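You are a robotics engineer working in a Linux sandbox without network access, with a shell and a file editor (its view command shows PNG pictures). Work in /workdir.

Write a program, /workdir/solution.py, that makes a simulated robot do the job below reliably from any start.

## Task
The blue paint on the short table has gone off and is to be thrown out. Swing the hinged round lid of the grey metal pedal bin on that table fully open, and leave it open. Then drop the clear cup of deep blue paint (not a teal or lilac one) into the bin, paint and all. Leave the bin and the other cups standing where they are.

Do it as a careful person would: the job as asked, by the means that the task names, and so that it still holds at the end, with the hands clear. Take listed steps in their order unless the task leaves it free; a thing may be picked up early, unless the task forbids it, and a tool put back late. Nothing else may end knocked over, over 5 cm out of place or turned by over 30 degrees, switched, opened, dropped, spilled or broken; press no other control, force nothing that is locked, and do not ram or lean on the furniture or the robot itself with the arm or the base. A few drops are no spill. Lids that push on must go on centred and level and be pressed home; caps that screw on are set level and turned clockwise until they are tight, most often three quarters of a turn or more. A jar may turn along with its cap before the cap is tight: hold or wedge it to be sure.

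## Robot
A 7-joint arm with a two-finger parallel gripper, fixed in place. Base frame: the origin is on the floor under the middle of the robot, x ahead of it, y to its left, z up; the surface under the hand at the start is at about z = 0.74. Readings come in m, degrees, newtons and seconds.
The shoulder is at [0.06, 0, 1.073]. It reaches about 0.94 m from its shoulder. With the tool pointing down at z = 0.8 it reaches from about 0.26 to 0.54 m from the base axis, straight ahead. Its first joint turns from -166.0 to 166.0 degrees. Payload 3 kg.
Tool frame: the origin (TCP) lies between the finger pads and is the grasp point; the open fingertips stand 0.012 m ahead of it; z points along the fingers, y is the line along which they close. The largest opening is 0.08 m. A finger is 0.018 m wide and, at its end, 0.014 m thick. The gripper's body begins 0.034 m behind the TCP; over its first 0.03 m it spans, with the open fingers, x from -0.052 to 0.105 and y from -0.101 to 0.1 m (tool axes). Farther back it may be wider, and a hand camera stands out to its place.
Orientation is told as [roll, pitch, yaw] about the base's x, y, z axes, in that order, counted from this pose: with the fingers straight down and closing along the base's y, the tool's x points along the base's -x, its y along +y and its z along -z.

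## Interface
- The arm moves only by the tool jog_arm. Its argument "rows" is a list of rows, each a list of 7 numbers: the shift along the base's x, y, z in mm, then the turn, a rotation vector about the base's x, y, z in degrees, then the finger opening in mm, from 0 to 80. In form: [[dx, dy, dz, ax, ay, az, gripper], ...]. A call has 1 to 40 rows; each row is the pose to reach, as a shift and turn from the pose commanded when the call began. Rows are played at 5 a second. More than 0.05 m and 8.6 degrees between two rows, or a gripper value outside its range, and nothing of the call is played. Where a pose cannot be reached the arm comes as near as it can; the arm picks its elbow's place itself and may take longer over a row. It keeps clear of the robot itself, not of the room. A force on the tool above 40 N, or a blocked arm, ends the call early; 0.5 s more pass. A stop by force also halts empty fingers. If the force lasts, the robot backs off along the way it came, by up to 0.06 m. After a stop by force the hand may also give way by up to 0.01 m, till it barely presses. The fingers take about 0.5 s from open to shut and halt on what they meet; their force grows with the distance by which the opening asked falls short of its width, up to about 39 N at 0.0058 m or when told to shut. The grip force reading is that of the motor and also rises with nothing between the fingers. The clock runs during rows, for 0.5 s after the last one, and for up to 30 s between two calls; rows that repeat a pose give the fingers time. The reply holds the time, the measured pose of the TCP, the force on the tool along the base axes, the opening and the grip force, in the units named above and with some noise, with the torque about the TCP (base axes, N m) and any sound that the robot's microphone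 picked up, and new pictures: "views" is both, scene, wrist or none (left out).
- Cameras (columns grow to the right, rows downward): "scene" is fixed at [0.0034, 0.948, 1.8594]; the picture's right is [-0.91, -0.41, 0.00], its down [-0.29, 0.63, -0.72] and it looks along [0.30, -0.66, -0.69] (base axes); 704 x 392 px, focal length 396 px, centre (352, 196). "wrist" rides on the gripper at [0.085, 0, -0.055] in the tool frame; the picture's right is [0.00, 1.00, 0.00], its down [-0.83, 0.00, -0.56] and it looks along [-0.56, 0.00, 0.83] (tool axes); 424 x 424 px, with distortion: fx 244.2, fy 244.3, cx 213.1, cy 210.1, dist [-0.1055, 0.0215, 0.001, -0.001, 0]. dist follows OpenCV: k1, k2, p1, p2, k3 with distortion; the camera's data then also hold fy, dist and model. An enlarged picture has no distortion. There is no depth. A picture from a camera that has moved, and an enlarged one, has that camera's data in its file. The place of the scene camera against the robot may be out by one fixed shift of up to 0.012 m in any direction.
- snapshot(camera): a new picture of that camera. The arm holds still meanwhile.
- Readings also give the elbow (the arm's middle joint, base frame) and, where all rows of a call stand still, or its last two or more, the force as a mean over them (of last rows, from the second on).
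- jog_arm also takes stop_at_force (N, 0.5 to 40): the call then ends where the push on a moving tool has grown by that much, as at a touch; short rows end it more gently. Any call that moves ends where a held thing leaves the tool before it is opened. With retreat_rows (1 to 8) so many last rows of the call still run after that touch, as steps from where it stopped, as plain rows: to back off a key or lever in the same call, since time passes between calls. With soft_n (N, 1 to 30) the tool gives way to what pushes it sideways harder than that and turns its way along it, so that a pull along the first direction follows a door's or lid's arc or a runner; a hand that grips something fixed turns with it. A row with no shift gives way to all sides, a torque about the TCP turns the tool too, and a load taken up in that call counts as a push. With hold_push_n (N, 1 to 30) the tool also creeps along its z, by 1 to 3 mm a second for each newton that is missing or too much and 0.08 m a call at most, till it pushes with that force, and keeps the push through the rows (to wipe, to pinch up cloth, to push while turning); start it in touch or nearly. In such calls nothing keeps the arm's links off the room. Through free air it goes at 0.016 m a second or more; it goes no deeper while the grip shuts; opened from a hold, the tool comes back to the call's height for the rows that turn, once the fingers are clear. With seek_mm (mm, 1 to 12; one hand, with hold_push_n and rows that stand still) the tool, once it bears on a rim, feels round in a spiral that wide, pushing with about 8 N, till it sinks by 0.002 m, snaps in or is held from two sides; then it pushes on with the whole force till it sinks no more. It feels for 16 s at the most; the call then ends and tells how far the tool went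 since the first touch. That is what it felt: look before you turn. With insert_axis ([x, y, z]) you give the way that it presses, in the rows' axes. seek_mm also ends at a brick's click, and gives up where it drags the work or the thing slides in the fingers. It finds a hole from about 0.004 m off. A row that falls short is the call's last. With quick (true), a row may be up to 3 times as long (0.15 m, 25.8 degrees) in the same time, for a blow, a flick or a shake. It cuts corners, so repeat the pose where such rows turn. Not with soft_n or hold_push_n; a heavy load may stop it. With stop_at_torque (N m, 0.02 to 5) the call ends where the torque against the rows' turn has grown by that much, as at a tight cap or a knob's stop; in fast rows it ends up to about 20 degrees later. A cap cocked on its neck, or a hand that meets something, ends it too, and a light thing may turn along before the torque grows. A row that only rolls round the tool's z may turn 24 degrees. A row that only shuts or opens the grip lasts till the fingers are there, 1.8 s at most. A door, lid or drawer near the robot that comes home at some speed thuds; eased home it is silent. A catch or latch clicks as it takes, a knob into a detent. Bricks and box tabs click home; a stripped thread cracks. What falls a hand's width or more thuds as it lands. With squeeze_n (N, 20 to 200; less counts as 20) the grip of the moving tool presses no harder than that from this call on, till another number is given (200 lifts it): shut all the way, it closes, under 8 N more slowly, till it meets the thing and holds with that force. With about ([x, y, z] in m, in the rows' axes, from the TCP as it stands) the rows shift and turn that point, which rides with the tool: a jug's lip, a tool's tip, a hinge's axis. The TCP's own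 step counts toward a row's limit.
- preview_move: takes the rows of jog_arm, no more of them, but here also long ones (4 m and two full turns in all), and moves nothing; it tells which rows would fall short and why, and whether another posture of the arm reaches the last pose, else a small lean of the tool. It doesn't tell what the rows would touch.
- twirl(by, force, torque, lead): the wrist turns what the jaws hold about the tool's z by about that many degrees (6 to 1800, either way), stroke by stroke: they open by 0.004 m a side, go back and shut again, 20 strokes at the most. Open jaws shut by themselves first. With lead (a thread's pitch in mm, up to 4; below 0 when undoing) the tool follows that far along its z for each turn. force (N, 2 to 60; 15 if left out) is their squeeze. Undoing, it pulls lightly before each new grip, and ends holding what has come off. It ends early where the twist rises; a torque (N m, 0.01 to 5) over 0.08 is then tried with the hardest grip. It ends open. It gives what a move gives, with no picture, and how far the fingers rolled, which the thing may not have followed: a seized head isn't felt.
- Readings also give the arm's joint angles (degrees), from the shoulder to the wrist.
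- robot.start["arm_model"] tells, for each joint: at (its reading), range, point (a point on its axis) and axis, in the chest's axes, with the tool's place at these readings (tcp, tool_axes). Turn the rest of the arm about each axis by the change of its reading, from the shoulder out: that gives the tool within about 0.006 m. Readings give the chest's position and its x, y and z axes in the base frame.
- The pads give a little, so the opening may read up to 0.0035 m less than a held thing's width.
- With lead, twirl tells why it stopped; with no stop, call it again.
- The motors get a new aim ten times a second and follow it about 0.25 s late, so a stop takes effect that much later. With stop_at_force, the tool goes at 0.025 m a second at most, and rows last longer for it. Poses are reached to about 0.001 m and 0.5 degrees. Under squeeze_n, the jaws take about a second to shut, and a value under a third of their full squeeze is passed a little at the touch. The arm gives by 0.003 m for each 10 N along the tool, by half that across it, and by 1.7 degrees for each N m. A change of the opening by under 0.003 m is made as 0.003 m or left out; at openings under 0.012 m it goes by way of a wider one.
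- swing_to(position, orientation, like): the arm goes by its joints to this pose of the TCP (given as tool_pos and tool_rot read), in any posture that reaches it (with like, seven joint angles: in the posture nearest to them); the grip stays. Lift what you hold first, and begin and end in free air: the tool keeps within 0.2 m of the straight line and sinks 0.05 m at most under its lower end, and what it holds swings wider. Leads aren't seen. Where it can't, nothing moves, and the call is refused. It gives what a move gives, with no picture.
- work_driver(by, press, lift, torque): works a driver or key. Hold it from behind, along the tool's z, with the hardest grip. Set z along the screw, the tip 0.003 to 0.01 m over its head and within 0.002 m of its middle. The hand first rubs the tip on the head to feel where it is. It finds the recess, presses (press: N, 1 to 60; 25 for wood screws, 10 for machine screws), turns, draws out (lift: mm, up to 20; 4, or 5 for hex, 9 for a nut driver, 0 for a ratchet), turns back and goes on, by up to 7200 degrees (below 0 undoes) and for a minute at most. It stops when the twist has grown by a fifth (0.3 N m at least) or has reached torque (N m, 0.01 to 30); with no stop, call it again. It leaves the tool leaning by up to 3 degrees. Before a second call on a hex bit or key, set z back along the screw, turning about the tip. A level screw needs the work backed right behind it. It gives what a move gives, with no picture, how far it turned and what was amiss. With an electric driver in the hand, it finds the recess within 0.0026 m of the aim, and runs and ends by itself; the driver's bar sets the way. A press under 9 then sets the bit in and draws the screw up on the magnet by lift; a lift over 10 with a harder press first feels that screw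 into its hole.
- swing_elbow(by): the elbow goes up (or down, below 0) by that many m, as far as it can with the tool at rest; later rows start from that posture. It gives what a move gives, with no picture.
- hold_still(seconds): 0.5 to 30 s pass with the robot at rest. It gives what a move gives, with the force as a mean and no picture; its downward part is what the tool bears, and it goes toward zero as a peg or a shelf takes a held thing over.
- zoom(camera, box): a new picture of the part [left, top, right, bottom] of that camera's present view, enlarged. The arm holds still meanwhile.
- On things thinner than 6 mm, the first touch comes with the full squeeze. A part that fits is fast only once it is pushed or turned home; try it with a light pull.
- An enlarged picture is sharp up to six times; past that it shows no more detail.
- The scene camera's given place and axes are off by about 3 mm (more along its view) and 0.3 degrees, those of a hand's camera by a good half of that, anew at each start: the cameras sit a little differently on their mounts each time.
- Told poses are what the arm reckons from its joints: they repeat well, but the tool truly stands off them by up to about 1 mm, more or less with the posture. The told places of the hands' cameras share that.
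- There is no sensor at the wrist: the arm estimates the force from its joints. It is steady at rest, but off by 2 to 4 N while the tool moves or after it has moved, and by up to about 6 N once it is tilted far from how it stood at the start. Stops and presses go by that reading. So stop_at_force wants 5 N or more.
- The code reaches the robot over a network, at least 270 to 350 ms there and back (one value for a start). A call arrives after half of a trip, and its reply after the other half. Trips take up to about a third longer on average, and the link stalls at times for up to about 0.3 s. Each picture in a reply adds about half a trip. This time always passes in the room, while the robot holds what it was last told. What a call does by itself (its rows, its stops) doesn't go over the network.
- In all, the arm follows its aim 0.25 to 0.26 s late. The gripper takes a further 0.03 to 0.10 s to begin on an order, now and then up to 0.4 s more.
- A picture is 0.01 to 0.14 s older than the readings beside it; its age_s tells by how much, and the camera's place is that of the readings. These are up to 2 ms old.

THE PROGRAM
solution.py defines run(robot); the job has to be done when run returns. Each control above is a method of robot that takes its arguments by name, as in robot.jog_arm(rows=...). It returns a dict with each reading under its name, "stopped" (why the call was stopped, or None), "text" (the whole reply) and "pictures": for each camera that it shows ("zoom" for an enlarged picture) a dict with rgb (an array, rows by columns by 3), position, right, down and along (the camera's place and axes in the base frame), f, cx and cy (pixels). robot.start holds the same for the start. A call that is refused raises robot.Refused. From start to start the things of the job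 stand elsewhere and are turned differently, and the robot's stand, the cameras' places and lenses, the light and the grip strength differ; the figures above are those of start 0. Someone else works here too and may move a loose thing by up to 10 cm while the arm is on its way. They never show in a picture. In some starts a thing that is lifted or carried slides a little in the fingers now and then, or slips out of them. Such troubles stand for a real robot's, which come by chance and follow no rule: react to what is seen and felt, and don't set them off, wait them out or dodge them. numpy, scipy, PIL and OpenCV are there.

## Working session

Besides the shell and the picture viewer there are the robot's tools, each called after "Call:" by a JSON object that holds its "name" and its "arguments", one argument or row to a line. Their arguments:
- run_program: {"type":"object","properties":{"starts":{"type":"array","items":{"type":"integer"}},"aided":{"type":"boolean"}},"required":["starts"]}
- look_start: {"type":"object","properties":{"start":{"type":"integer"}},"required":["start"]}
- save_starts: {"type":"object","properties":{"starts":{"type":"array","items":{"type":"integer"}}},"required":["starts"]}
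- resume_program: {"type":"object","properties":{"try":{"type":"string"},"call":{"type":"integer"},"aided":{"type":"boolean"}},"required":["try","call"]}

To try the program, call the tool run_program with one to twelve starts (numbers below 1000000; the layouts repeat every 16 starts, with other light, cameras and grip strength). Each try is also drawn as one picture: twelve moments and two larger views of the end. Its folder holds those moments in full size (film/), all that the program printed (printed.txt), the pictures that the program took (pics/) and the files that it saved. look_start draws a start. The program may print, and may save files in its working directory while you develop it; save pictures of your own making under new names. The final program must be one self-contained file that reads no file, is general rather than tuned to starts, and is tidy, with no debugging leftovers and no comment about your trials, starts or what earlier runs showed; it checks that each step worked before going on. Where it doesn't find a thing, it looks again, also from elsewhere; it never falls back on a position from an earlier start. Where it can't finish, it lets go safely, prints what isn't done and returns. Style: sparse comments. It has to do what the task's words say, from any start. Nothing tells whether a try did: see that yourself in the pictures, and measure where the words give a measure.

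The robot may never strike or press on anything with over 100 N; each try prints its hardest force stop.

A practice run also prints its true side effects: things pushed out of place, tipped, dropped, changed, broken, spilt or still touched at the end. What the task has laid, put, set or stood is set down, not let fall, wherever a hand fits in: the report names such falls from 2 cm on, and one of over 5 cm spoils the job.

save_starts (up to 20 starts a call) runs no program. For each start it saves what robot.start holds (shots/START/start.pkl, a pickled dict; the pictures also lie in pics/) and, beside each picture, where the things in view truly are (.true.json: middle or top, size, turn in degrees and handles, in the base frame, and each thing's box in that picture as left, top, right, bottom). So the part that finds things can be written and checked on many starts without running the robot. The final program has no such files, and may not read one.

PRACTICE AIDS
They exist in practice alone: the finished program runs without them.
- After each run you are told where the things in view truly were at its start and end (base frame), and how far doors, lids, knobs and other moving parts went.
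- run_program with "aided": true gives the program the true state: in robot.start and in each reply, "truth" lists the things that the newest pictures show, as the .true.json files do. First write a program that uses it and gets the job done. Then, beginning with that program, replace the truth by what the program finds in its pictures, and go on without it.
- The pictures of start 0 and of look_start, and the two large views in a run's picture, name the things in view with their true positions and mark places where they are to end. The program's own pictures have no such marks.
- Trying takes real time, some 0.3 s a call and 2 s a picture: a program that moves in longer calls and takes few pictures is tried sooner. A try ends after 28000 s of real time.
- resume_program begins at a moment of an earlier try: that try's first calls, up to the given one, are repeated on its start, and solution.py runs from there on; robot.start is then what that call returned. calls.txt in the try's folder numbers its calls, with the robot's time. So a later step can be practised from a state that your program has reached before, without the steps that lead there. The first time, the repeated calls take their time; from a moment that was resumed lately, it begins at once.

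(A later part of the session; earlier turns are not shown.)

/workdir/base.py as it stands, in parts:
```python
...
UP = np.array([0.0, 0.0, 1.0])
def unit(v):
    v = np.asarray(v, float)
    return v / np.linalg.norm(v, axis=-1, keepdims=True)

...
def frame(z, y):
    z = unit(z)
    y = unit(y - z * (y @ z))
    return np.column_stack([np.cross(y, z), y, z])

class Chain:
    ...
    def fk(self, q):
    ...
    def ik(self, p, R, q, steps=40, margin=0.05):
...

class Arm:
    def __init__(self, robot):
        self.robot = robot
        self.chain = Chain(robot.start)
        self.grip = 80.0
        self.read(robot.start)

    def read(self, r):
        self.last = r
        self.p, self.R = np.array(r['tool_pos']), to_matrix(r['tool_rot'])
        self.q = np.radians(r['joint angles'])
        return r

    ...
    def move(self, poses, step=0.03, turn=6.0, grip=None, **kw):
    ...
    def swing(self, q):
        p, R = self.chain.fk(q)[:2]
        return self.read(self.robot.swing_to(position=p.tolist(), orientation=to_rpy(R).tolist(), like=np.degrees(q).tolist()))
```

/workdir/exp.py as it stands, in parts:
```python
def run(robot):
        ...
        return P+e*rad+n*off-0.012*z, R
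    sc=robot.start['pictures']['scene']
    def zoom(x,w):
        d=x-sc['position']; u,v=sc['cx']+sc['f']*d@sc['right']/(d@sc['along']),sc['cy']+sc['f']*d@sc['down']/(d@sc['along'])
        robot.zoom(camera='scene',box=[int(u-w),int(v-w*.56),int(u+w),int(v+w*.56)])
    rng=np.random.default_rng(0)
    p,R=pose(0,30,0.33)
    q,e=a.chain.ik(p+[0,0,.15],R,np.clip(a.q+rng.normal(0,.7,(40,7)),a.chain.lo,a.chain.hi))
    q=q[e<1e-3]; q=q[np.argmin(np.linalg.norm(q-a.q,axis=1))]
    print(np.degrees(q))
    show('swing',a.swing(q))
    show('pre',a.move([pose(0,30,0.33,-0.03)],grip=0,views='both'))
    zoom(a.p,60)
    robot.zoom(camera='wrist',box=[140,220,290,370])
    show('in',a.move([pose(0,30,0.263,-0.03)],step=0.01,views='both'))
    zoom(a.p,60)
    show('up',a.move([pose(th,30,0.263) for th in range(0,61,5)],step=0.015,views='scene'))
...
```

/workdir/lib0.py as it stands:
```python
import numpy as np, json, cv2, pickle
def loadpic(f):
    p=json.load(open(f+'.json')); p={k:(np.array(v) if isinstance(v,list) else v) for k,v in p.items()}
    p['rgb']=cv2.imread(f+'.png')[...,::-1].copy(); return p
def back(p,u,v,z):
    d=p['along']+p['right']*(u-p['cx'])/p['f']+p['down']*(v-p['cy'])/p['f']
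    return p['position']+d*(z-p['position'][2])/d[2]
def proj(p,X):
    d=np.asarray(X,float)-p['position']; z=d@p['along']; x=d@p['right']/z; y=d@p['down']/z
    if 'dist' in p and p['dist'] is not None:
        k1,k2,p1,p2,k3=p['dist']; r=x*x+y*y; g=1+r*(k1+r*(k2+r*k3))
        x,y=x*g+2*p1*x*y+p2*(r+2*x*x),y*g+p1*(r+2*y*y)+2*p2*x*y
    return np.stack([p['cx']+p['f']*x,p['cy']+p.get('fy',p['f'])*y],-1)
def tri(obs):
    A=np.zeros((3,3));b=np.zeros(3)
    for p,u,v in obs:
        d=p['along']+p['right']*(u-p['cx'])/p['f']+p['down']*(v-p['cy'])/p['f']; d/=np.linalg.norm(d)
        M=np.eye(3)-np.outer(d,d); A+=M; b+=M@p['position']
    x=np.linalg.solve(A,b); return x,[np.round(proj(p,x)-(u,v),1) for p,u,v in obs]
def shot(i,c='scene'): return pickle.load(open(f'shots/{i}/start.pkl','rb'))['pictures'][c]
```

View /workdir/pics/z.png

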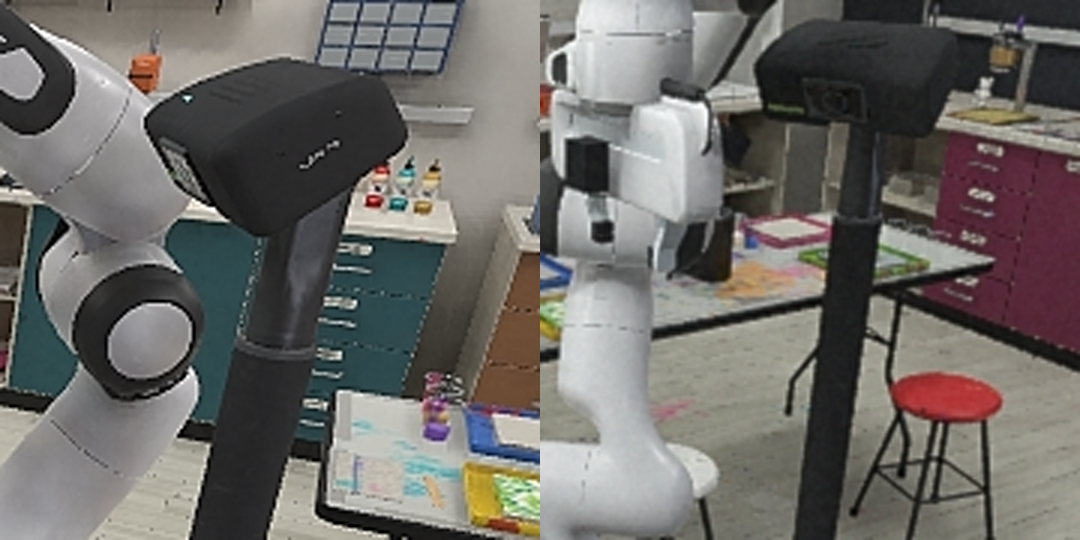

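```bash
cd /workdir; cat > world.py <<'E'

# The bin, in m. Lid coordinates run from the hinge: outward, along the hinge, normal.
BIN_R, BIN_H = 0.125, 0.345
HINGE_BACK, HINGE_UP = 0.126, 0.004
LID_UNDER, LID_TOP, LID_OPEN = -0.004, 0.031, np.radians(94)
TAB_END, TAB_HALF, TAB_THICK = 0.271, 0.036, 0.005
TABLE = 0.74

class Bin:
    def __init__(self, x, y, yaw, angle=0.0):
        self.xy, self.yaw, self.angle = np.array([x, y]), yaw, angle
        self.top = TABLE + BIN_H
        self.front = np.array([np.cos(yaw), np.sin(yaw), 0.0])
        self.hinge = np.array([x, y, self.top + HINGE_UP]) - HINGE_BACK * self.front

    def axes(self, angle):
        out = self.front * np.cos(angle) + UP * np.sin(angle)
        side = np.cross(UP, self.front)
        return np.column_stack([out, side, np.cross(out, side)])

    def body_distance(self, X):
        return corner(np.linalg.norm(X[..., :2] - self.xy, axis=-1) - BIN_R, X[..., 2] - self.top)

    def lid_distances(self, X, angle):
        r, s, n = np.moveaxis((X - self.hinge) @ self.axes(angle), -1, 0)
        disc = corner(np.hypot(r - HINGE_BACK, s) - BIN_R, np.maximum(n - LID_TOP, LID_UNDER - n))
        flat = corner(np.maximum(r - TAB_END, 0.24 - r), np.abs(s) - TAB_HALF)
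        return disc, corner(flat, np.maximum(n - TAB_THICK, -n))

    def distance(self, X, angle=None):
        disc, tab = self.lid_distances(X, self.angle if angle is None else angle)
        return np.minimum(self.body_distance(X), np.minimum(disc, tab))

def corner(a, b):
    """Signed distance to the region where both a and b are negative."""
    return np.hypot(np.maximum(a, 0), np.maximum(b, 0)) + np.minimum(np.maximum(a, b), 0)

def segment_distance(X, a, b):
    d = b - a
    t = np.clip(((X - a) * d).sum(-1) / (d * d).sum(-1), 0, 1)
    return np.linalg.norm(X - a - t[..., None] * d, axis=-1)

# Balls (x, y, z, radius) that cover the hand, in tool axes.
HAND = np.array([[x, y, -0.055, 0.022] for x in (-0.006, 0.006) for y in np.linspace(-0.084, 0.084, 7)]
                + [[0, y, -0.095, 0.033] for y in np.linspace(-0.075, 0.075, 5)]
                + [[-0.033, 0, -0.058, 0.03], [0.085, 0, -0.062, 0.035], [0.05, 0, -0.075, 0.028],
                   [0, 0, -0.125, 0.07], [0, 0, -0.19, 0.055], [0, 0, -0.24, 0.052]])
POLE = np.array([[-0.16, 0.17, 0.7], [-0.16, 0.17, 1.55]])
HEAD = np.array([[-0.135, 0.12, 1.565], [-0.135, 0.23, 1.565]])

def arm_balls(t, R, pts, axes):
    shoulder, elbow, wrist = pts[..., 1, :], pts[..., 3, :], pts[..., 4, :]
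    upper, bend, fore, side = (axes[..., j, :] for j in (2, 3, 4, 5))
    links = [(shoulder + 0.15 * upper, 0.068), (shoulder + 0.24 * upper, 0.068),
             (elbow + 0.055 * bend, 0.068), (elbow - 0.055 * bend, 0.068),
             (wrist - 0.30 * fore, 0.062), (wrist - 0.23 * fore, 0.06),
             (wrist - 0.15 * fore + 0.06 * side, 0.05), (wrist - 0.08 * fore + 0.08 * side, 0.045),
             (wrist + 0.075 * side, 0.058), (wrist, 0.058)]
    hand = t[..., None, :] + HAND[:, :3] @ np.swapaxes(R, -1, -2)
    X = np.concatenate([np.stack([c for c, _ in links], -2), hand], -2)
    return X, np.concatenate([[r for _, r in links], HAND[:, 3]])

def self_gap(X, r, pts):
    stand = np.minimum(segment_distance(X, *POLE) - 0.03, segment_distance(X, *HEAD) - 0.085) - r
    shoulder, elbow = pts[..., 1, None, :], pts[..., 2, None, :]
    far = X[..., 8:, :]
    own = np.minimum(segment_distance(far, shoulder, shoulder - 0.4 * UP) - 0.125,
                     segment_distance(far, shoulder, elbow) - 0.07) - r[8:]
    return np.minimum(stand.min(-1), own.min(-1))
E
python3 - <<'E'
s=open('/workdir/exp.py').read()
s=s.replace("q=q[e<1e-3]; q=","F=a.chain.fk(q); q=q[(e<1e-3)&(self_gap(*arm_balls(*F),F[2])>0.05)]; q=").replace("(40,7)","(200,7)")
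open('/workdir/exp.py','w').write(s)
E
cat base.py world.py exp.py > solution.py
```

```text
(no output)
```

Call:
{"name": "run_program", "arguments": {
  "starts": [7],
  "aided": true
}}

```text
start 7: the program crashed; ended at 0 s after 0 calls; force stops 0; side effects: none; picture: runs/005_start7/film.png
truly, at the start (base frame, m): pedal bin lid middle [0.316, 0.418, 1.103], turned to -0.0 degrees (shut 0.0, open 94.0); paint cup middle [0.083, 0.364, 0.783], turned 129.0 degrees; pedal bin middle [0.317, 0.418, 0.912], turned -85.0 degrees
truly, at the end (base frame, m): pedal bin lid middle [0.316, 0.418, 1.103], turned to -0.0 degrees (shut 0.0, open 94.0); paint cup middle [0.083, 0.364, 0.783], turned 129.0 degrees; pedal bin middle [0.317, 0.418, 0.912], turned -85.0 degrees
truly, parts that move: pedal bin lid turns from 0 (shut) to 94 (open) degrees: -0 at the start, -0 to -0 on the way, -0 at the end
Traceback (most recent call last):
  File "solution.py", line 186, in run
    F=a.chain.fk(q); q=q[(e<1e-3)&(self_gap(*arm_balls(*F),F[2])>0.05)]; q=q[np.argmin(np.linalg.norm(q-a.q,axis=1))]
                                                                             ~~~~~~~~~^^^^^^^^^^^^^^^^^^^^^^^^^^^^^^
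ValueError: attempt to get argmin of an empty sequence
```

```bash
cd /workdir; cat > plan.py <<'E'

def finger_points():
    """Points on the outline of the shut fingers, in tool axes, the tip's first."""
    out = []
    for z in (0.012, 0.007, 0.002, -0.003, -0.008, -0.014, -0.02, -0.027):
        x, y = np.interp(z, [-0.034, 0.012], [0.0105, 0.009]), np.interp(z, [-0.034, -0.006, 0.012], [0.027, 0.018, 0.013])
        out += [[a * x, b * y, z] for a in (-1, 0, 1) for b in (-1, -0.5, 0, 0.5, 1) if abs(a) == 1 or abs(b) == 1 or z > 0.01]
    return np.array(out)

FINGERS = finger_points()
LIFT_ANGLES = np.linspace(0, LID_OPEN, 13)
ARM_FLOOR = 0.98

def short(value, wanted):
    """Cost of a margin that is less than wanted: 1 where it is nil."""
    return np.maximum(1 - value / wanted, 0) ** 2

def posture_cost(chain, q, F):
    X, r = arm_balls(*F)
    limits = np.minimum(q - chain.lo, chain.hi - q).min(-1)
    cost = short(self_gap(X, r, F[2]), 0.05) + short(limits, 0.3)
    cost += short(q[..., 3] - np.radians(30), 0.3) + short(np.radians(160) - q[..., 5], 0.25)
    J = np.concatenate([np.cross(F[3], F[0][..., None, :] - F[2]), 0.3 * F[3]], -1)
    cost += short(np.sqrt(np.abs(np.linalg.eigvalsh(np.swapaxes(J, -1, -2) @ J)[..., 0])), 0.05)
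    return cost, X, r

def under_tab(bin_, angle, R, side):
    """Where the tool must be for its shut fingers to bear the tab, and how far the lid would sink were they 7 mm off."""
    A = bin_.axes(angle)
    r, s, n = np.moveaxis((FINGERS - FINGERS[7]) @ np.swapaxes(A.T @ R, -1, -2), -1, 0)
    s = s + side[..., None]
    tip = slice(0, 39)
    out = (HINGE_BACK + np.sqrt((BIN_R + 0.006) ** 2 - s[..., tip] ** 2) - r[..., tip]).max(-1)
    beyond = corner(r + out[..., None] - TAB_END, np.abs(s) - TAB_HALF)
    touch = (n - 2 * np.maximum(beyond, 0)).max(-1)
    sink = touch - (n - 2 * np.maximum(beyond + 0.007, 0)).max(-1)
    return bin_.hinge + np.stack([out, side, -touch], -1) @ A.T - R @ FINGERS[7], sink

def lift_path(bin_, R0, turn, side):
    """Poses of the tool as (place, axes, lid angle, sink); sink is None where the fingers are off the tab."""
    path = []
    for angle in LIFT_ANGLES:
        u = angle / LID_OPEN
        R = Rot.from_rotvec(turn * u).as_matrix() @ R0
        p, sink = under_tab(bin_, angle, R, side[..., 0] * (1 - u) + side[..., 1] * u)
        path.append((p, R, angle, sink))
    low, off = path[0][0] - 0.016 * UP, p - 0.02 * bin_.axes(LID_OPEN)[:, 2]
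    return ([(low - 0.075 * R0[..., 2], R0, 0.0, None), (low - 0.02 * R0[..., 2], R0, 0.0, None), (low, R0, 0.0, None)]
            + path + [(off, R, LID_OPEN, None), (off - 0.075 * R[..., 2], R, LID_OPEN, None)])

def lift_cost(chain, bin_, q, path):
    total, first = 0.0, None
    for p, R, angle, sink in path:
        before = q
        q, miss = chain.ik(p, R, q, steps=8 if first is None else 3)
        F = chain.fk(q)
        cost, X, r = posture_cost(chain, q, F)
        gap = bin_.distance(X, angle) - r
        cost += short(gap[:, :10].min(-1), 0.06) + short(gap[:, 10:].min(-1), 0.018)
        cost += short((X[..., 2] - r).min(-1) - ARM_FLOOR + 0.02, 0.03) + (miss / 0.01) ** 2
        tips = p[:, None] + FINGERS @ np.swapaxes(R, -1, -2)
        disc, tab = bin_.lid_distances(tips, angle)
        cost += short(np.minimum(disc, bin_.body_distance(tips)).min(-1), 0.005)
        cost += short(tab.min(-1), 0.009) if sink is None else short(0.014 - sink, 0.009)
        if first is None:
            first = q
        else:
            cost += 0.1 * ((q - before) ** 2).sum(-1)
        total = total + cost + 3 * np.maximum(cost - 0.3, 0)
    return total, first

def plan_lift(chain, bin_, q_now, rng, rounds=7):
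    """Searches the hand's attitude and the arm's posture for lifting the lid by its tab."""
    tab = bin_.hinge + 0.26 * bin_.front
    q = rng.uniform(chain.lo + 0.3, chain.hi - 0.3, (4000, 7))
    q[:, 0] = np.arctan2(tab[1], tab[0]) + rng.normal(0, 0.7, len(q))
    q[:, 2] = rng.normal(0, 0.8, len(q))
    q, _ = chain.ik(tab, None, q, steps=8)
    R = chain.fk(q)[1]
    fit = (R[:, 2, 2] < 0.25) & (R[:, 2, 2] > -0.9) & (R[:, :, 2] @ bin_.front < 0.25)
    q = q[fit]
    side = rng.uniform(-0.025, 0.025, (len(q), 1)).repeat(2, 1)
    turn = np.zeros((len(q), 3))
    cost, q = lift_cost(chain, bin_, q, lift_path(bin_, R[fit], turn, side)[2:4])
    genes = np.hstack([q, turn, side])[np.argsort(cost)[:100]].repeat(3, 0)
    spread = np.array([0.15] * 7 + [0.35] * 3 + [0.008] * 2)
    genes[:, 7:] += rng.normal(0, 1, (len(genes), 5)) * spread[7:] * 1.5
    for k in range(rounds):
        genes[:, 10:] = np.clip(genes[:, 10:], -0.028, 0.028)
        path = lift_path(bin_, chain.fk(genes[:, :7])[1], genes[:, 7:10], genes[:, 10:])
        cost, genes[:, :7] = lift_cost(chain, bin_, genes[:, :7], path)
        cost += 0.01 * ((genes[:, :7] - q_now) ** 2).sum(-1)
        order = np.argsort(cost)
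        best = genes[order[:30]]
        genes = np.vstack([best, best.repeat(7, 0) + rng.normal(0, 0.8 ** k, (210, 12)) * spread * (rng.random((210, 12)) < 0.5)])
    return best[0], cost[order[0]]
E
python3 - <<'E'
s=open('/workdir/base.py').read()
a=s.index("    def ik("); b=s.index("class Arm")
s=s[:a]+'''    def ik(self, p, R, q, steps=30):
        """Least-motion solution from q, and by how much it misses; with R None only the place counts."""
        q = np.array(q, float)
        for _ in range(steps):
            t, Q, pts, axes = self.fk(q)
            e, J = p - t, np.cross(axes, t[..., None, :] - pts)
            if R is not None:
                w = Rot.from_matrix(R @ np.swapaxes(Q, -1, -2)).as_rotvec()
                e, J = np.concatenate([e, 0.3 * w], -1), np.concatenate([J, 0.3 * axes], -1)
            dq = (J @ np.linalg.solve(np.swapaxes(J, -1, -2) @ J + 3e-4 * np.eye(e.shape[-1]), e[..., None]))[..., 0]
            dq *= np.minimum(1, 0.5 / (np.abs(dq).max(-1, keepdims=True) + 1e-9))
            q = np.clip(q + dq, self.lo + 0.03, self.hi - 0.03)
        return q, np.linalg.norm(e, axis=-1)

'''+s[b:]
open('/workdir/base.py','w').write(s)
E
cat >> lib0.py <<'E'
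def start(i): return pickle.load(open(f'shots/{i}/start.pkl','rb'))
def truth(i):
    d={}
    for c in ('scene','wrist'):
        for x in json.load(open(f'shots/{i}/pics/000_{c}.true.json'))['things']: d[x['name']]=x
    return d
def true_bin(T):
    L=T['pedal bin lid']; P=np.array(L['pivot']); H=np.array(L['handles'][0]); b=np.array(T['pedal bin']['centre'])
    f=(H-P)[:2] if abs(L['now'])<30 else (b-P)[:2]
    f=f/np.linalg.norm(f); c=(b[:2]+P[:2]+0.126*f)/2
    return c[0],c[1],np.arctan2(f[1],f[0])
def load(*fs):
    g={}; exec(compile(''.join(open(f).read() for f in fs),'sol','exec'),g); return g
E
cat > t_plan.py <<'E'
from lib0 import *
import time,sys
globals().update(load('base.py','world.py','plan.py'))
np.set_printoptions(precision=2,suppress=True,linewidth=200)
for i in range(16):
    s=start(i); ch=Chain(s); b=Bin(*true_bin(truth(i)))
    t=time.time(); g,c=plan_lift(ch,b,np.radians([50,-20,0,90,0,110,0]),np.random.default_rng(1))
    path=lift_path(b,ch.fk(g[:7])[1],g[7:10],g[10:])
    print(i,'%.1fs cost %.2f'%(time.time()-t,c),np.degrees(g[:7]).round(),'z0',b.axes(0).T@path[3][1][:,2],'x0',b.axes(0).T@path[3][1][:,0],'z1',b.axes(LID_OPEN).T@path[-3][1][:,2],g[10:]*1000,'sink %.1f'%(1000*max(p[3] or 0 for p in path)))
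E
python3 t_plan.py
```

```text
0 1.2s cost 3.03 [ 26.  58.  44.  41.  12. 110.  44.] z0 [-0.26  0.73 -0.63] x0 [-0.65  0.35  0.67] z1 [-0.62  0.78  0.1 ] [-28.   -16.22] sink 8.2
1 1.3s cost 0.04 [ 13.  27. -10.  91.  57. 109.  25.] z0 [-0.9  -0.25 -0.36] x0 [-0.21 -0.47  0.86] z1 [ 0.1  -0.4   0.91] [ -0.59 -26.62] sink 5.3
2 1.3s cost 0.06 [ 78.  13.  11. 108. -64.  79. -45.] z0 [-0.86  0.07 -0.5 ] x0 [-0.47  0.3   0.83] z1 [-0.3  -0.38  0.87] [ 5.65 16.99] sink 5.5
3 1.3s cost 0.05 [ -3.  21. -16.  95.  63.  85.  51.] z0 [-0.81  0.26 -0.53] x0 [-0.55 -0.03  0.83] z1 [-0.14  0.16  0.98] [ -6.86 -18.23] sink 5.5
4 1.4s cost 0.07 [ 77.  28.  21.  93. -81.  80. -49.] z0 [-0.9  -0.18 -0.39] x0 [-0.41  0.17  0.89] z1 [ 0.29 -0.13  0.95] [19.6  24.67] sink 5.6
5 1.3s cost 0.07 [ 91.  42.  -1.  68. -71.  68. -63.] z0 [-0.61 -0.68 -0.4 ] x0 [-0.43 -0.14  0.89] z1 [-0.11 -0.58  0.81] [16.28 19.22] sink 5.3
6 1.2s cost 0.05 [ 14.  36.   6.  80.  63. 100.  33.] z0 [-0.62  0.74 -0.27] x0 [-0.49 -0.09  0.87] z1 [0.12 0.32 0.94] [-22.01  -7.07] sink 4.9
7 1.3s cost 0.04 [ 81.  15.  26. 109. -48. 116. -20.] z0 [-0.76  0.56 -0.34] x0 [-0.1   0.41  0.91] z1 [-0.07  0.42  0.91] [-11.83 -15.75] sink 5.2
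8 1.2s cost 0.04 [ 27.  30. -11.  93.  81.  91.  28.] z0 [-0.62  0.76 -0.22] x0 [-0.49 -0.15  0.86] z1 [-0.11  0.46  0.88] [-28.  -10.4] sink 4.7
9 1.3s cost 0.04 [ 88.  16.   3. 105. -63.  88. -25.] z0 [-0.89 -0.17 -0.42] x0 [-0.45  0.42  0.78] z1 [-0.53 -0.35  0.78] [23.03 13.22] sink 5.3
10 1.2s cost 0.06 [ 20.  46.   4.  68.  68. 105.  37.] z0 [-0.58  0.79 -0.19] x0 [-0.43 -0.11  0.9 ] z1 [-0.56  0.76  0.34] [-28.   -22.92] sink 5.0
11 1.3s cost 0.05 [ 72.  -8.  31. 137. -67.  77. -30.] z0 [-0.83 -0.42 -0.37] x0 [-0.47  0.18  0.86] z1 [-0.11 -0.31  0.94] [16.22 14.61] sink 4.9
12 1.3s cost 0.06 [ 85.  28.   0.  88. -57. 102. -51.] z0 [-0.74  0.54 -0.4 ] x0 [-0.28  0.3   0.91] z1 [0.31 0.32 0.89] [-15.07  -9.7 ] sink 5.2
13 1.3s cost 0.06 [ 91.  31.  11.  90. -83.  80. -46.] z0 [-0.88 -0.39 -0.28] x0 [-0.36  0.14  0.92] z1 [-0.16 -0.23  0.96] [-13.45  28.  ] sink 5.5
14 1.3s cost 0.04 [ 75.  -0.  16. 122. -57.  82. -52.] z0 [-0.84 -0.14 -0.53] x0 [-0.53 -0.01  0.85] z1 [-0.53 -0.36  0.77] [-1.91  2.87] sink 5.0
15 1.2s cost 0.04 [ 34.  24.  19.  98. -72.  96. -32.] z0 [-0.73 -0.6  -0.33] x0 [-0.48  0.11  0.87] z1 [-0.02 -0.28  0.96] [ 1.1  -3.26] sink 4.8
```

```bash
cd /workdir; cat > t_plan2.py <<'E'
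from lib0 import *
import time,sys
globals().update(load('base.py','world.py','plan.py'))
np.set_printoptions(precision=2,suppress=True,linewidth=200)
i=0
s=start(i); ch=Chain(s); b=Bin(*true_bin(truth(i)))
res=[]
for seed in range(8):
    t=time.time(); g,c=plan_lift(ch,b,np.radians([50,-20,0,90,0,110,0]),np.random.default_rng(seed),rounds=10)
    path=lift_path(b,ch.fk(g[:7])[1],g[7:10],g[10:])
    print(i,'%.1fs cost %.2f'%(time.time()-t,c),np.degrees(g[:7]).round(),'z0',b.axes(0).T@path[3][1][:,2],'x0',b.axes(0).T@path[3][1][:,0],'z1',b.axes(LID_OPEN).T@path[-3][1][:,2],g[10:]*1000,'sink %.1f'%(1000*max(p[3] or 0 for p in path)))
    res.append((c,g))
c,g=min(res,key=lambda x:x[0])
q=g[:7]
for p,R,angle,sink in lift_path(b,ch.fk(g[:7])[1],g[7:10],g[10:]):
    q,miss=ch.ik(p,R,q); F=ch.fk(q); cost,X,r=posture_cost(ch,q,F); gap=b.distance(X,angle)-r
    print(round(np.degrees(angle)),np.degrees(q).round(),'pc %.2f arm %.3f hand %.3f (%d)'%(cost,gap[:10].min(),gap[10:].min(),gap[10:].argmin()),sink)
E
python3 t_plan2.py
```

```text
0 1.5s cost 1.87 [  42.   58.  -10.   43.   71.  122. -157.] z0 [-0.23  0.92 -0.3 ] x0 [ 0.71 -0.05 -0.71] z1 [-0.71  0.61  0.36] [-28.   -25.34] sink 8.1
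0 1.5s cost 2.30 [ 28.  55.  38.  43.  16. 109.  44.] z0 [-0.25  0.72 -0.65] x0 [-0.63  0.39  0.67] z1 [-0.54  0.81  0.23] [-28.   -17.77] sink 7.2
0 1.6s cost 1.59 [  31.   60.   16.   42.   52.  116. -153.] z0 [-0.24  0.93 -0.28] x0 [ 0.71 -0.03 -0.71] z1 [-0.71  0.63  0.32] [-27.87  -3.49] sink 8.0
0 1.6s cost 2.29 [ 30.  54.  29.  41.  24. 110.  42.] z0 [-0.25  0.74 -0.62] x0 [-0.63  0.36  0.69] z1 [-0.74  0.58  0.34] [-28. -28.] sink 6.9
0 1.6s cost 1.91 [  39.   60.   -3.   40.   67.  121. -156.] z0 [-0.24  0.93 -0.28] x0 [ 0.71 -0.02 -0.7 ] z1 [-0.44  0.81  0.39] [-27.37 -18.22] sink 8.1
0 1.6s cost 1.97 [  33.   60.   13.   40.   53.  117. -153.] z0 [-0.25  0.92 -0.3 ] x0 [ 0.71 -0.04 -0.7 ] z1 [-0.55  0.66  0.51] [-28.  -23.9] sink 8.0
0 1.6s cost 1.49 [  18.   71.   59.   41.   16.  110. -144.] z0 [-0.25  0.93 -0.28] x0 [ 0.72 -0.01 -0.7 ] z1 [-0.18  0.68  0.71] [-28.    -2.33] sink 8.1
0 1.6s cost 2.10 [  47.   62.  -25.   43.   86.  127. -164.] z0 [-0.23  0.95 -0.22] x0 [ 0.76  0.04 -0.64] z1 [-0.75  0.61  0.26] [-28.   -13.61] sink 8.4
0 [  18.   71.   59.   41.   16.  110. -144.] pc 0.29 arm 0.114 hand 0.069 (19) None
0 [  11.   64.   61.   64.   19.   97. -148.] pc 0.00 arm 0.110 hand 0.024 (19) None
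0 [  10.   63.   61.   69.   19.   93. -148.] pc 0.00 arm 0.091 hand 0.009 (19) None
0 [   9.   62.   62.   68.   20.   94. -147.] pc 0.00 arm 0.094 hand 0.009 (19) 0.008134313164738928
8 [  12.   63.   64.   62.   20.   99. -148.] pc 0.00 arm 0.102 hand 0.014 (6) 0.008066531506865197
16 [  13.   63.   66.   57.   20.  104. -148.] pc 0.00 arm 0.110 hand 0.020 (6) 0.0055243578309847816
24 [  14.   63.   68.   53.   21.  109. -149.] pc 0.00 arm 0.115 hand 0.025 (19) 0.004358310778802075
31 [  14.   62.   70.   52.   22.  112. -150.] pc 0.00 arm 0.113 hand 0.027 (19) 0.003733389236468929
39 [  13.   60.   73.   53.   23.  114. -151.] pc 0.00 arm 0.114 hand 0.026 (19) 0.004918384923311233
47 [  10.   58.   76.   56.   25.  116. -154.] pc 0.00 arm 0.119 hand 0.026 (19) 0.005422963932199886
55 [   6.   55.   79.   61.   27.  117. -157.] pc 0.00 arm 0.127 hand 0.025 (19) 0.003036328842757019
63 [   1.   52.   83.   67.   28.  117. -160.] pc 0.00 arm 0.131 hand 0.024 (19) 0.002154301345980502
70 [  -5.   50.   87.   73.   30.  118. -164.] pc 0.00 arm 0.131 hand 0.023 (19) 0.001810179530930051
78 [ -11.   48.   91.   79.   32.  119. -169.] pc 0.00 arm 0.131 hand 0.023 (19) 0.001433762274942776
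86 [ -18.   47.   96.   86.   33.  120. -174.] pc 0.00 arm 0.130 hand 0.022 (19) 0.0010237323425652707
94 [ -25.   46.  102.   92.   33.  120. -179.] pc 0.00 arm 0.129 hand 0.022 (19) 0.0005808088118109981
94 [ -20.   47.   99.   87.   32.  121. -178.] pc 0.00 arm 0.139 hand 0.036 (19) None
94 [  -3.   52.   89.   63.   31.  131. -170.] pc 0.00 arm 0.139 hand 0.105 (19) None
```

```bash
cd /workdir; cat > free.py <<'E'

JAWS = np.array([[0, y, -0.008, 0.024] for y in (-0.045, 0, 0.045)])

def room_gap(chain, q, bin_, floor=ARM_FLOOR):
    """The arm's least distance from the bin, from itself and from the level that the tables' things reach."""
    F = chain.fk(q)
    X, r = arm_balls(*F)
    gap = self_gap(X, r, F[2]) + 0.01
    X = np.concatenate([X, F[0][..., None, :] + JAWS[:, :3] @ np.swapaxes(F[1], -1, -2)], -2)
    r = np.concatenate([r, JAWS[:, 3]])
    gap = np.minimum(gap, (X[..., 2] - r).min(-1) - floor + 0.03)
    return gap if bin_ is None else np.minimum(gap, (bin_.distance(X) - r).min(-1))

def line_cost(chain, a, b, bin_, floor):
    u = np.linspace(0, 1, 16)[:, None, None]
    gap = room_gap(chain, a + (b - a) * u, bin_, floor)
    wanted = np.minimum(0.05, np.minimum(gap[0], gap[-1]).clip(0.01) + 0.15 * np.minimum(u, 1 - u)[..., 0])
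    return short(gap, wanted)[1:-1].max(0)

def plan_swing(chain, a, b, bin_, rng, floor=ARM_FLOOR):
    """Postures to pass on the way from a to b, or None."""
    if line_cost(chain, a[None], b[None], bin_, floor)[0] < 0.05:
        return [b]
    best, best_cost = np.array([a + (b - a) / 3, b + (a - b) / 3]), np.inf
    for spread in (0.5, 0.5, 0.35, 0.25, 0.15, 0.1):
        via = best + spread * (rng.normal(0, 0.8, (120, 1, 7)) + rng.normal(0, 0.5, (120, 2, 7)))
        via = np.clip(via, chain.lo + 0.2, chain.hi - 0.2)
        legs = [(a[None], via[:, 0]), (via[:, 0], via[:, 1]), (via[:, 1], b[None])]
        risk = sum(line_cost(chain, p, q, bin_, floor) for p, q in legs) + short(room_gap(chain, via, bin_, floor).min(1), 0.05)
        cost = risk + 0.02 * sum(np.linalg.norm(p - q, axis=-1) for p, q in legs)
        k = np.argmin(cost)
        if cost[k] < best_cost:
            best, best_cost, best_risk = via[k], cost[k], risk[k]
    return [*best, b] if best_risk < 0.3 else None

def split_swing(chain, a, b):
    """Cuts a swing into parts along which the tool keeps near its straight line."""
    p = chain.fk(a + (b - a) * np.linspace(0, 1, 12)[:, None])[0]
    if segment_distance(p, p[0], p[-1] + 1e-6).max() < 0.12 and p[:, 2].min() > min(p[0, 2], p[-1, 2]) - 0.03:
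        return [b]
    return split_swing(chain, a, (a + b) / 2) + split_swing(chain, (a + b) / 2, b)

def plan_look(chain, lens, q_now, target, distance, bin_, rng, way=-UP):
    """A posture from which the hand camera sees the target clear of the fingers, looking as nearly along way as it can."""
    n = 400
    view = unit(way + rng.normal(0, 1, (n, 3)) * rng.uniform(0, 0.4, (n, 1)))
    place, ray = lens
    R = Rot.from_rotvec(view * rng.uniform(-np.pi, np.pi, (n, 1))).as_matrix() @ frame(view, np.array([0.6, 0.8, 0.0])) @ frame(ray, np.array([0, 1.0, 0])).T
    q = np.tile(np.radians([0, 0, 0, 80, 0, 100, 0.0]), (n, 1))
    q[:, 0] = np.arctan2(target[1], target[0] - 0.06)
    q[:, 6] = rng.uniform(chain.lo[6], chain.hi[6], n)
    q[::3] = q_now
    q, miss = chain.ik(target - distance * view - R @ place, R, q, steps=14)
    cost = posture_cost(chain, q, chain.fk(q))[0] + short(room_gap(chain, q, bin_), 0.06) + (miss / 0.01) ** 2
    cost += 2 * ((view - way) ** 2).sum(-1) + 0.01 * ((q - q_now) ** 2).sum(-1) + 0.02 * q[:, 2] ** 2
    return q[np.argsort(cost)[:4]]
E
python3 - <<'E'
s=open('/workdir/base.py').read()
s=s.replace("""    y = unit(y - z * (y @ z))
    return np.column_stack([np.cross(y, z), y, z])""","""    y = unit(y - z * (y * z).sum(-1, keepdims=True))
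    return np.stack([np.cross(y, z), y, z], -1)""")
open('/workdir/base.py','w').write(s)
E
cat > exp.py <<'E'
def run(robot):
    import json
    a=Arm(robot); rng=np.random.default_rng(0)
    T={t['name']:t for t in robot.start['truth']}
    L=T['pedal bin lid']; P=np.array(L['pivot']); H=np.array(L['handles'][0]); c=np.array(T['pedal bin']['centre'])
    f=unit((H-P)[:2]); c=(c[:2]+P[:2]+.126*f)/2
    b=Bin(*c,np.arctan2(f[1],f[0]))
    w=robot.start['pictures']['wrist']
    lens=(a.R.T@(w['position']-a.p), a.R.T@unit(w['along']-0.25*w['down']))
    def show(tag,r):
        t={t['name']:t for t in r.get('truth',[])}
        print(tag,r['clock'],r['stopped'],r['tool_pos'],r['force'],t.get('pedal bin lid',{}).get('now'),t.get('pedal bin',{}).get('centre'),t.get('pedal bin',{}).get('tilt'),r['joint angles'],[l for l in r['text'].split('\n')[11:]])
    def goto(q):
        way=plan_swing(a.chain,a.q,q,b,rng)
        print('way',None if way is None else len(way),np.degrees(q).round())
        for v in way:
            for u in split_swing(a.chain,a.q,v): a.swing(u)
    def zoom(x,rad):
        w=robot.snapshot(camera='wrist')['pictures']['wrist']
        d=x-w['position']; z=d@w['along']; u,v=w['cx']+w['f']*d@w['right']/z,w['cy']+w['f']*d@w['down']/z; h=rad/z*w['f']
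        robot.zoom(camera='wrist',box=[int(max(0,u-h)),int(max(0,v-h)),int(min(424,u+h)),int(min(424,v+h))])
    top=np.array([*b.xy,1.09])
    goto(plan_look(a.chain,lens,a.q,top,0.37,b,rng)[0]); show('look',a.last)
    zoom(top,0.18)
    plans=[plan_lift(a.chain,b,a.q,rng)]
    while min(p[1] for p in plans)>0.3 and len(plans)<4: plans.append(plan_lift(a.chain,b,a.q,rng,10))
    g,cost=min(plans,key=lambda p:p[1]); print('cost',cost)
    path=lift_path(b,a.chain.fk(g[:7])[1],g[7:10],g[10:])
    a.move([(a.p,a.R)]*2,grip=0)
    goto(g[:7]); show('pre',a.move([path[0][:2]],views='both'))
    show('in',a.move([p[:2] for p in path[1:3]],step=0.01,stop_at_force=12,views='both'))
    for k in (5,10,15):
        show('lift',a.move([p[:2] for p in path[max(3,k-4):k+1]],step=0.012,views='both'))
    n=b.axes(LID_OPEN)[:,2]
    for d in (0.003,0.006,0.01):
        show('over',a.move([(path[15][0]+d*n,path[15][1])]*3,views='scene'))
    show('out',a.move([p[:2] for p in path[16:]],step=0.01,views='both'))
    b.angle=LID_OPEN
    a.move([(a.p,a.R)]*2,grip=80)
    tgt=b.hinge+0.06*b.front+0.1*UP
    goto(plan_look(a.chain,lens,a.q,tgt,0.4,b,rng,unit(-UP-0.5*b.front))[0]); show('look',a.last)
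    zoom(tgt,0.24)
    cup=np.array(T['paint cup']['centre'])
    goto(plan_look(a.chain,lens,a.q,cup,0.42,b,rng)[0]); show('look',a.last)
    zoom(cup,0.08)
    robot.snapshot(camera='scene')
E
cat base.py world.py plan.py free.py exp.py > solution.py
```

```text
(no output)
```

Call:
{"name": "run_program", "arguments": {
  "starts": [0,4],
  "aided": true
}}

```text
start 0: the program ran to its end; ended at 63 s after 26 calls; force stops 0; side effects: none; picture: runs/006_start0/film.png
truly, at the start (base frame, m): pedal bin lid middle [0.286, 0.48, 1.103], turned to -0.0 degrees (shut 0.0, open 94.0); paint cup middle [0.055, 0.437, 0.783], turned -32.0 degrees; pedal bin middle [0.285, 0.479, 0.912], turned 149.0 degrees
truly, at the end (base frame, m): pedal bin lid middle [0.207, 0.351, 1.214], turned to 94.0 degrees (shut 0.0, open 94.0); paint cup middle [0.055, 0.437, 0.783], turned -32.0 degrees; pedal bin middle [0.286, 0.476, 0.912], turned 148.0 degrees; paint cup middle [-0.1, 0.487, 0.783], turned 0.0 degrees; paint cup middle [-0.061, 0.65, 0.783], turned -51.0 degrees; paint cup middle [-0.146, 0.629, 0.783], turned 56.0 degrees; paint cup middle [-0.2, 0.507, 0.783], turned 0.0 degrees; paint cup middle [-0.074, 0.72, 0.783], turned 52.0 degrees; paint cup middle [-0.004, 0.742, 0.783], turned -15.0 degrees; paint cup middle [-0.145, 0.745, 0.783], turned -73.0 degrees; paint cup middle [-0.078, 0.789, 0.783], turned 104.0 degrees; paint cup middle [0.098, 0.787, 0.783], turned -135.0 degrees
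truly, parts that move: pedal bin lid turns from 0 (shut) to 94 (open) degrees: -0 at the start, -0 to 94 on the way, 94 at the end; pedal turns from 0 (shut) to 6 (open) degrees: -0 at the start, -0 to -0 on the way, -0 at the end
.9, -1.5] -0.0 [0.285, 0.479, 0.912] 0 [68.0, 3.1, 14.5, 70.7, -23.4, 108.3, -93.0] []
cost 1.6792226038008524
way 3 [  33.   59.   12.   42.   55.  117. -154.]
pre 24.6 None [0.4638, 0.5607, 1.0826] [-2.8, -2.1, 1.9] -0.0 [0.285, 0.479, 0.912] 0 [31.4, 59.6, 14.9, 42.3, 52.4, 116.2, -153.4] ['chest axes: [[1.0, 0.0, 0.0], [0.0, 1.0, 0.0], [0.0, 0.0, 1.0]]']
in 28.9 None [0.3937, 0.5828, 1.0619] [-1.7, 0.0, 1.5] -0.0 [0.285, 0.479, 0.912] 0 [33.5, 46.5, 15.6, 67.3, 52.7, 104.8, -161.4] ['chest axes: [[1.0, 0.0, 0.0], [0.0, 1.0, 0.0], [0.0, 0.0, 1.0]]']
lift 32.1 None [0.3873, 0.5808, 1.1534] [-0.6, -0.9, -0.7] 15.0 [0.285, 0.479, 0.912] 0 [33.3, 43.4, 18.0, 59.3, 50.9, 110.7, -155.6] ['chest axes: [[1.0, 0.0, 0.0], [0.0, 1.0, 0.0], [0.0, 0.0, 1.0]]']
lift 37.2 None [0.3248, 0.5, 1.3077] [-2.5, 0.7, 0.3] 54.7 [0.285, 0.479, 0.912] 0 [32.1, 24.1, 17.1, 63.3, 48.8, 123.1, -158.0] ['chest axes: [[1.0, 0.0, 0.0], [0.0, 1.0, 0.0], [0.0, 0.0, 1.0]]']
lift 42.0 None [0.2284, 0.3638, 1.3658] [-0.1, -0.5, 1.0] 94.0 [0.285, 0.479, 0.912] 0 [26.6, -6.7, 15.6, 88.1, 43.8, 131.0, -175.6] ['chest axes: [[1.0, 0.0, 0.0], [0.0, 1.0, -0.0001], [0.0, 0.0001, 1.0]]']
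over 43.8 None [0.2266, 0.3611, 1.3644] [1.2, 4.7, -1.2] 94.0 [0.285, 0.479, 0.912] 0 [26.5, -7.4, 15.4, 89.0, 43.7, 130.9, -176.1] ['chest position: [-0.0001, 0.0003, 1.0729]', 'chest axes: [[1.0, 0.0, -0.0001], [0.0, 1.0, -0.0002], [0.0001, 0.0002, 1.0]]']
over 45.5 None [0.2247, 0.3585, 1.3648] [0.4, 5.1, -1.6] 94.0 [0.287, 0.476, 0.913] 0 [26.5, -7.6, 15.4, 89.2, 43.7, 131.5, -176.1] ['chest position: [-0.0001, 0.0003, 1.0729]', 'chest axes: [[1.0, 0.0, -0.0001], [0.0, 1.0, -0.0002], [0.0001, 0.0002, 1.0]]']
over 47.1 None [0.2229, 0.3544, 1.3647] [0.9, 4.7, -1.7] 94.0 [0.287, 0.475, 0.914] 1 [26.4, -8.6, 15.1, 90.1, 43.5, 131.3, -176.8] ['chest position: [-0.0001, 0.0003, 1.0729]', 'chest axes: [[1.0, 0.0, -0.0001], [0.0, 1.0, -0.0002], [0.0001, 0.0002, 1.0]]']
out 50.6 None [0.2938, 0.38, 1.4173] [-1.8, 0.5, -0.6] 94.0 [0.286, 0.476, 0.912] 0 [26.4, 12.4, 16.1, 58.2, 46.5, 140.4, -164.6] ['chest axes: [[1.0, 0.0, 0.0], [0.0, 1.0, 0.0], [0.0, 0.0, 1.0]]']
way 1 [  71.    6.    4.   41.   -8.  124. -189.]
look 54.9 None [0.2127, 0.4349, 1.5121] [-2.4, -2.2, 0.9] 94.0 [0.286, 0.476, 0.912] 0 [66.7, 6.2, 9.2, 40.8, -8.8, 123.6, -188.9] []
way 1 [ 94.  10.   7.  97. -10.  98. -16.]
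look 61.1 None [0.0048, 0.5203, 1.1134] [0.1, 1.1, 0.4] 94.0 [0.286, 0.476, 0.912] 0 [90.8, 10.1, 9.7, 97.1, -10.2, 97.7, -15.8] []

start 4: the program ran to its end; ended at 55 s after 26 calls; force stops 0; side effects: none; picture: runs/006_start4/film.png
truly, at the start (base frame, m): pedal bin lid middle [0.394, 0.73, 1.103], turned to -0.0 degrees (shut 0.0, open 94.0); paint cup middle [0.228, 0.421, 0.783], turned 5.0 degrees; pedal bin middle [0.395, 0.73, 0.912], turned -91.0 degrees
truly, at the end (base frame, m): pedal bin lid middle [0.544, 0.729, 1.214], turned to 94.0 degrees (shut 0.0, open 94.0); paint cup middle [0.228, 0.421, 0.783], turned 5.0 degrees; pedal bin middle [0.396, 0.728, 0.912], turned -90.0 degrees; paint cup middle [-0.023, 0.4, 0.783], turned 0.0 degrees; paint cup middle [0.016, 0.564, 0.783], turned -51.0 degrees; paint cup middle [0.073, 0.656, 0.783], turned -15.0 degrees; paint cup middle [-0.069, 0.543, 0.783], turned 56.0 degrees; paint cup middle [0.003, 0.633, 0.783], turned 52.0 degrees
truly, parts that move: pedal bin lid turns from 0 (shut) to 94 (open) degrees: -0 at the start, -0 to 94 on the way, 94 at the end; pedal turns from 0 (shut) to 6 (open) degrees: -0 at the start, -0 to -0 on the way, -0 at the end
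.0, -0.4, 0.0] -0.0 [0.395, 0.73, 0.912] 0 [61.0, 20.3, 10.1, 55.4, -11.4, 79.1, -140.9] []
cost 0.07877590107960789
way 3 [ 86.  32.  12.  88. -82.  81. -78.]
pre 19.2 None [0.1765, 0.7179, 1.0814] [-0.8, -3.4, 4.1] -0.0 [0.395, 0.73, 0.912] 0 [84.2, 32.3, 14.2, 87.6, -82.6, 81.9, -78.1] ['chest axes: [[1.0, 0.0, 0.0], [0.0, 1.0, 0.0], [0.0, 0.0, 1.0]]']
in 23.4 None [0.2469, 0.7294, 1.0591] [-3.7, -3.8, 2.2] -0.0 [0.395, 0.73, 0.912] 0 [79.6, 35.3, 11.7, 85.8, -85.3, 75.2, -77.8] ['chest axes: [[1.0, 0.0, 0.0], [0.0, 1.0, 0.0], [0.0, 0.0, 1.0]]']
lift 26.5 None [0.256, 0.725, 1.1494] [-4.5, -3.8, 0.2] 15.0 [0.395, 0.73, 0.912] 0 [77.3, 27.4, 12.6, 86.6, -84.1, 71.9, -84.3] ['chest axes: [[1.0, 0.0, 0.0], [0.0, 1.0, 0.0001], [0.0, -0.0001, 1.0]]']
lift 31.4 None [0.3488, 0.7142, 1.2999] [-2.6, -1.4, -0.9] 54.5 [0.395, 0.73, 0.912] 0 [66.7, 19.7, 11.9, 80.1, -78.6, 55.2, -98.9] ['chest axes: [[1.0, 0.0, 0.0], [0.0, 1.0, 0.0], [0.0, 0.0, 1.0]]']
lift 36.6 None [0.5217, 0.7011, 1.3583] [-2.4, -2.2, 0.4] 94.0 [0.395, 0.73, 0.912] 0 [51.1, 31.0, 11.9, 60.1, -66.6, 33.7, -117.4] ['chest axes: [[1.0, 0.0, 0.0001], [0.0, 1.0, 0.0], [-0.0001, 0.0, 1.0]]']
over 38.4 None [0.5237, 0.7019, 1.3587] [-5.6, -2.2, 0.7] 94.0 [0.395, 0.73, 0.912] 0 [50.9, 31.6, 12.4, 59.0, -65.5, 34.3, -118.7] ['chest position: [-0.0001, 0.0, 1.0731]', 'chest axes: [[1.0, 0.0, 0.0001], [0.0, 1.0, 0.0], [-0.0001, 0.0, 1.0]]']
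over 40.0 None [0.526, 0.7025, 1.359] [-8.9, -1.5, 0.5] 94.0 [0.396, 0.727, 0.913] 0 [50.7, 32.1, 12.5, 58.4, -65.3, 34.0, -119.2] ['chest position: [-0.0002, 0.0, 1.0731]', 'chest axes: [[1.0, 0.0, 0.0002], [0.0, 1.0, 0.0], [-0.0002, 0.0, 1.0]]']
over 41.6 None [0.5313, 0.7012, 1.3586] [-7.5, -1.6, 3.1] 94.0 [0.398, 0.727, 0.914] 1 [50.3, 32.6, 12.5, 57.7, -65.1, 33.6, -119.7] ['chest position: [-0.0002, 0.0, 1.0731]', 'chest axes: [[1.0, 0.0, 0.0002], [0.0, 1.0, 0.0], [-0.0002, 0.0, 1.0]]']
out 44.8 None [0.4444, 0.6639, 1.3783] [-2.2, -1.6, 0.2] 94.0 [0.396, 0.728, 0.912] 0 [52.9, 14.6, 12.1, 79.7, -69.7, 35.8, -109.4] ['chest axes: [[1.0, 0.0, -0.0001], [0.0, 1.0, -0.0001], [0.0001, 0.0001, 1.0]]']
way 1 [  72.   15.    9.   57.  -35.   77. -155.]
look 48.9 None [0.2887, 0.6442, 1.4516] [-0.2, -0.4, 1.2] 94.0 [0.396, 0.728, 0.912] 0 [70.2, 15.3, 11.2, 56.5, -35.4, 77.1, -155.2] []
way 1 [  70.  -32.   10.  145.  -14.   56. -114.]
look 53.5 None [0.1714, 0.3999, 1.1223] [1.0, -0.7, 1.4] 94.0 [0.396, 0.728, 0.912] 0 [69.3, -31.8, 10.1, 145.4, -14.2, 56.0, -114.2] []
```

```bash
cd /workdir; cat > sheet.py <<'E'
import cv2,glob,sys,numpy as np
def sheet(fs,out='pics/z.png',cols=4,size=350):
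    ims=[]
    for f in fs:
        m=cv2.imread(f) if isinstance(f,str) else f
        k=size/max(m.shape[:2]); m=cv2.resize(m,None,fx=k,fy=k,interpolation=cv2.INTER_AREA if k<1 else cv2.INTER_CUBIC)
        if isinstance(f,str): cv2.putText(m,f.split('/')[1].split('_')[1][5:]+':'+f.split('/')[-1][:3],(3,14),0,.5,(0,0,255),1)
        ims.append(m)
    h=max(m.shape[0] for m in ims)
    o=np.zeros((h*((len(ims)+cols-1)//cols),size*cols,3),np.uint8)
    for i,m in enumerate(ims): o[i//cols*h:i//cols*h+m.shape[0],i%cols*size:i%cols*size+m.shape[1]]=m
    cv2.imwrite(out,o)
if __name__=='__main__':
    sheet(sys.argv[3:],cols=int(sys.argv[1]),size=int(sys.argv[2]))
E
ls runs/006_start0/pics | grep png | tr '\n' ' '; python3 sheet.py 4 350 runs/006_start0/pics/*zoom.png $(ls runs/006_start0/pics/*wrist.png | sed -n 3p) runs/006_start4/pics/*zoom.png $(ls runs/006_start4/pics/*wrist.png | sed -n 3p)
```

```text
000_scene.png 000_wrist.png 005_wrist.png 006_zoom.png 013_scene.png 013_wrist.png 014_scene.png 014_wrist.png 015_scene.png 015_wrist.png 016_scene.png 016_wrist.png 017_scene.png 017_wrist.png 018_scene.png 019_scene.png 020_scene.png 021_scene.png 021_wrist.png 024_wrist.png 025_zoom.png 029_wrist.png 030_zoom.png 031_scene.png 
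```

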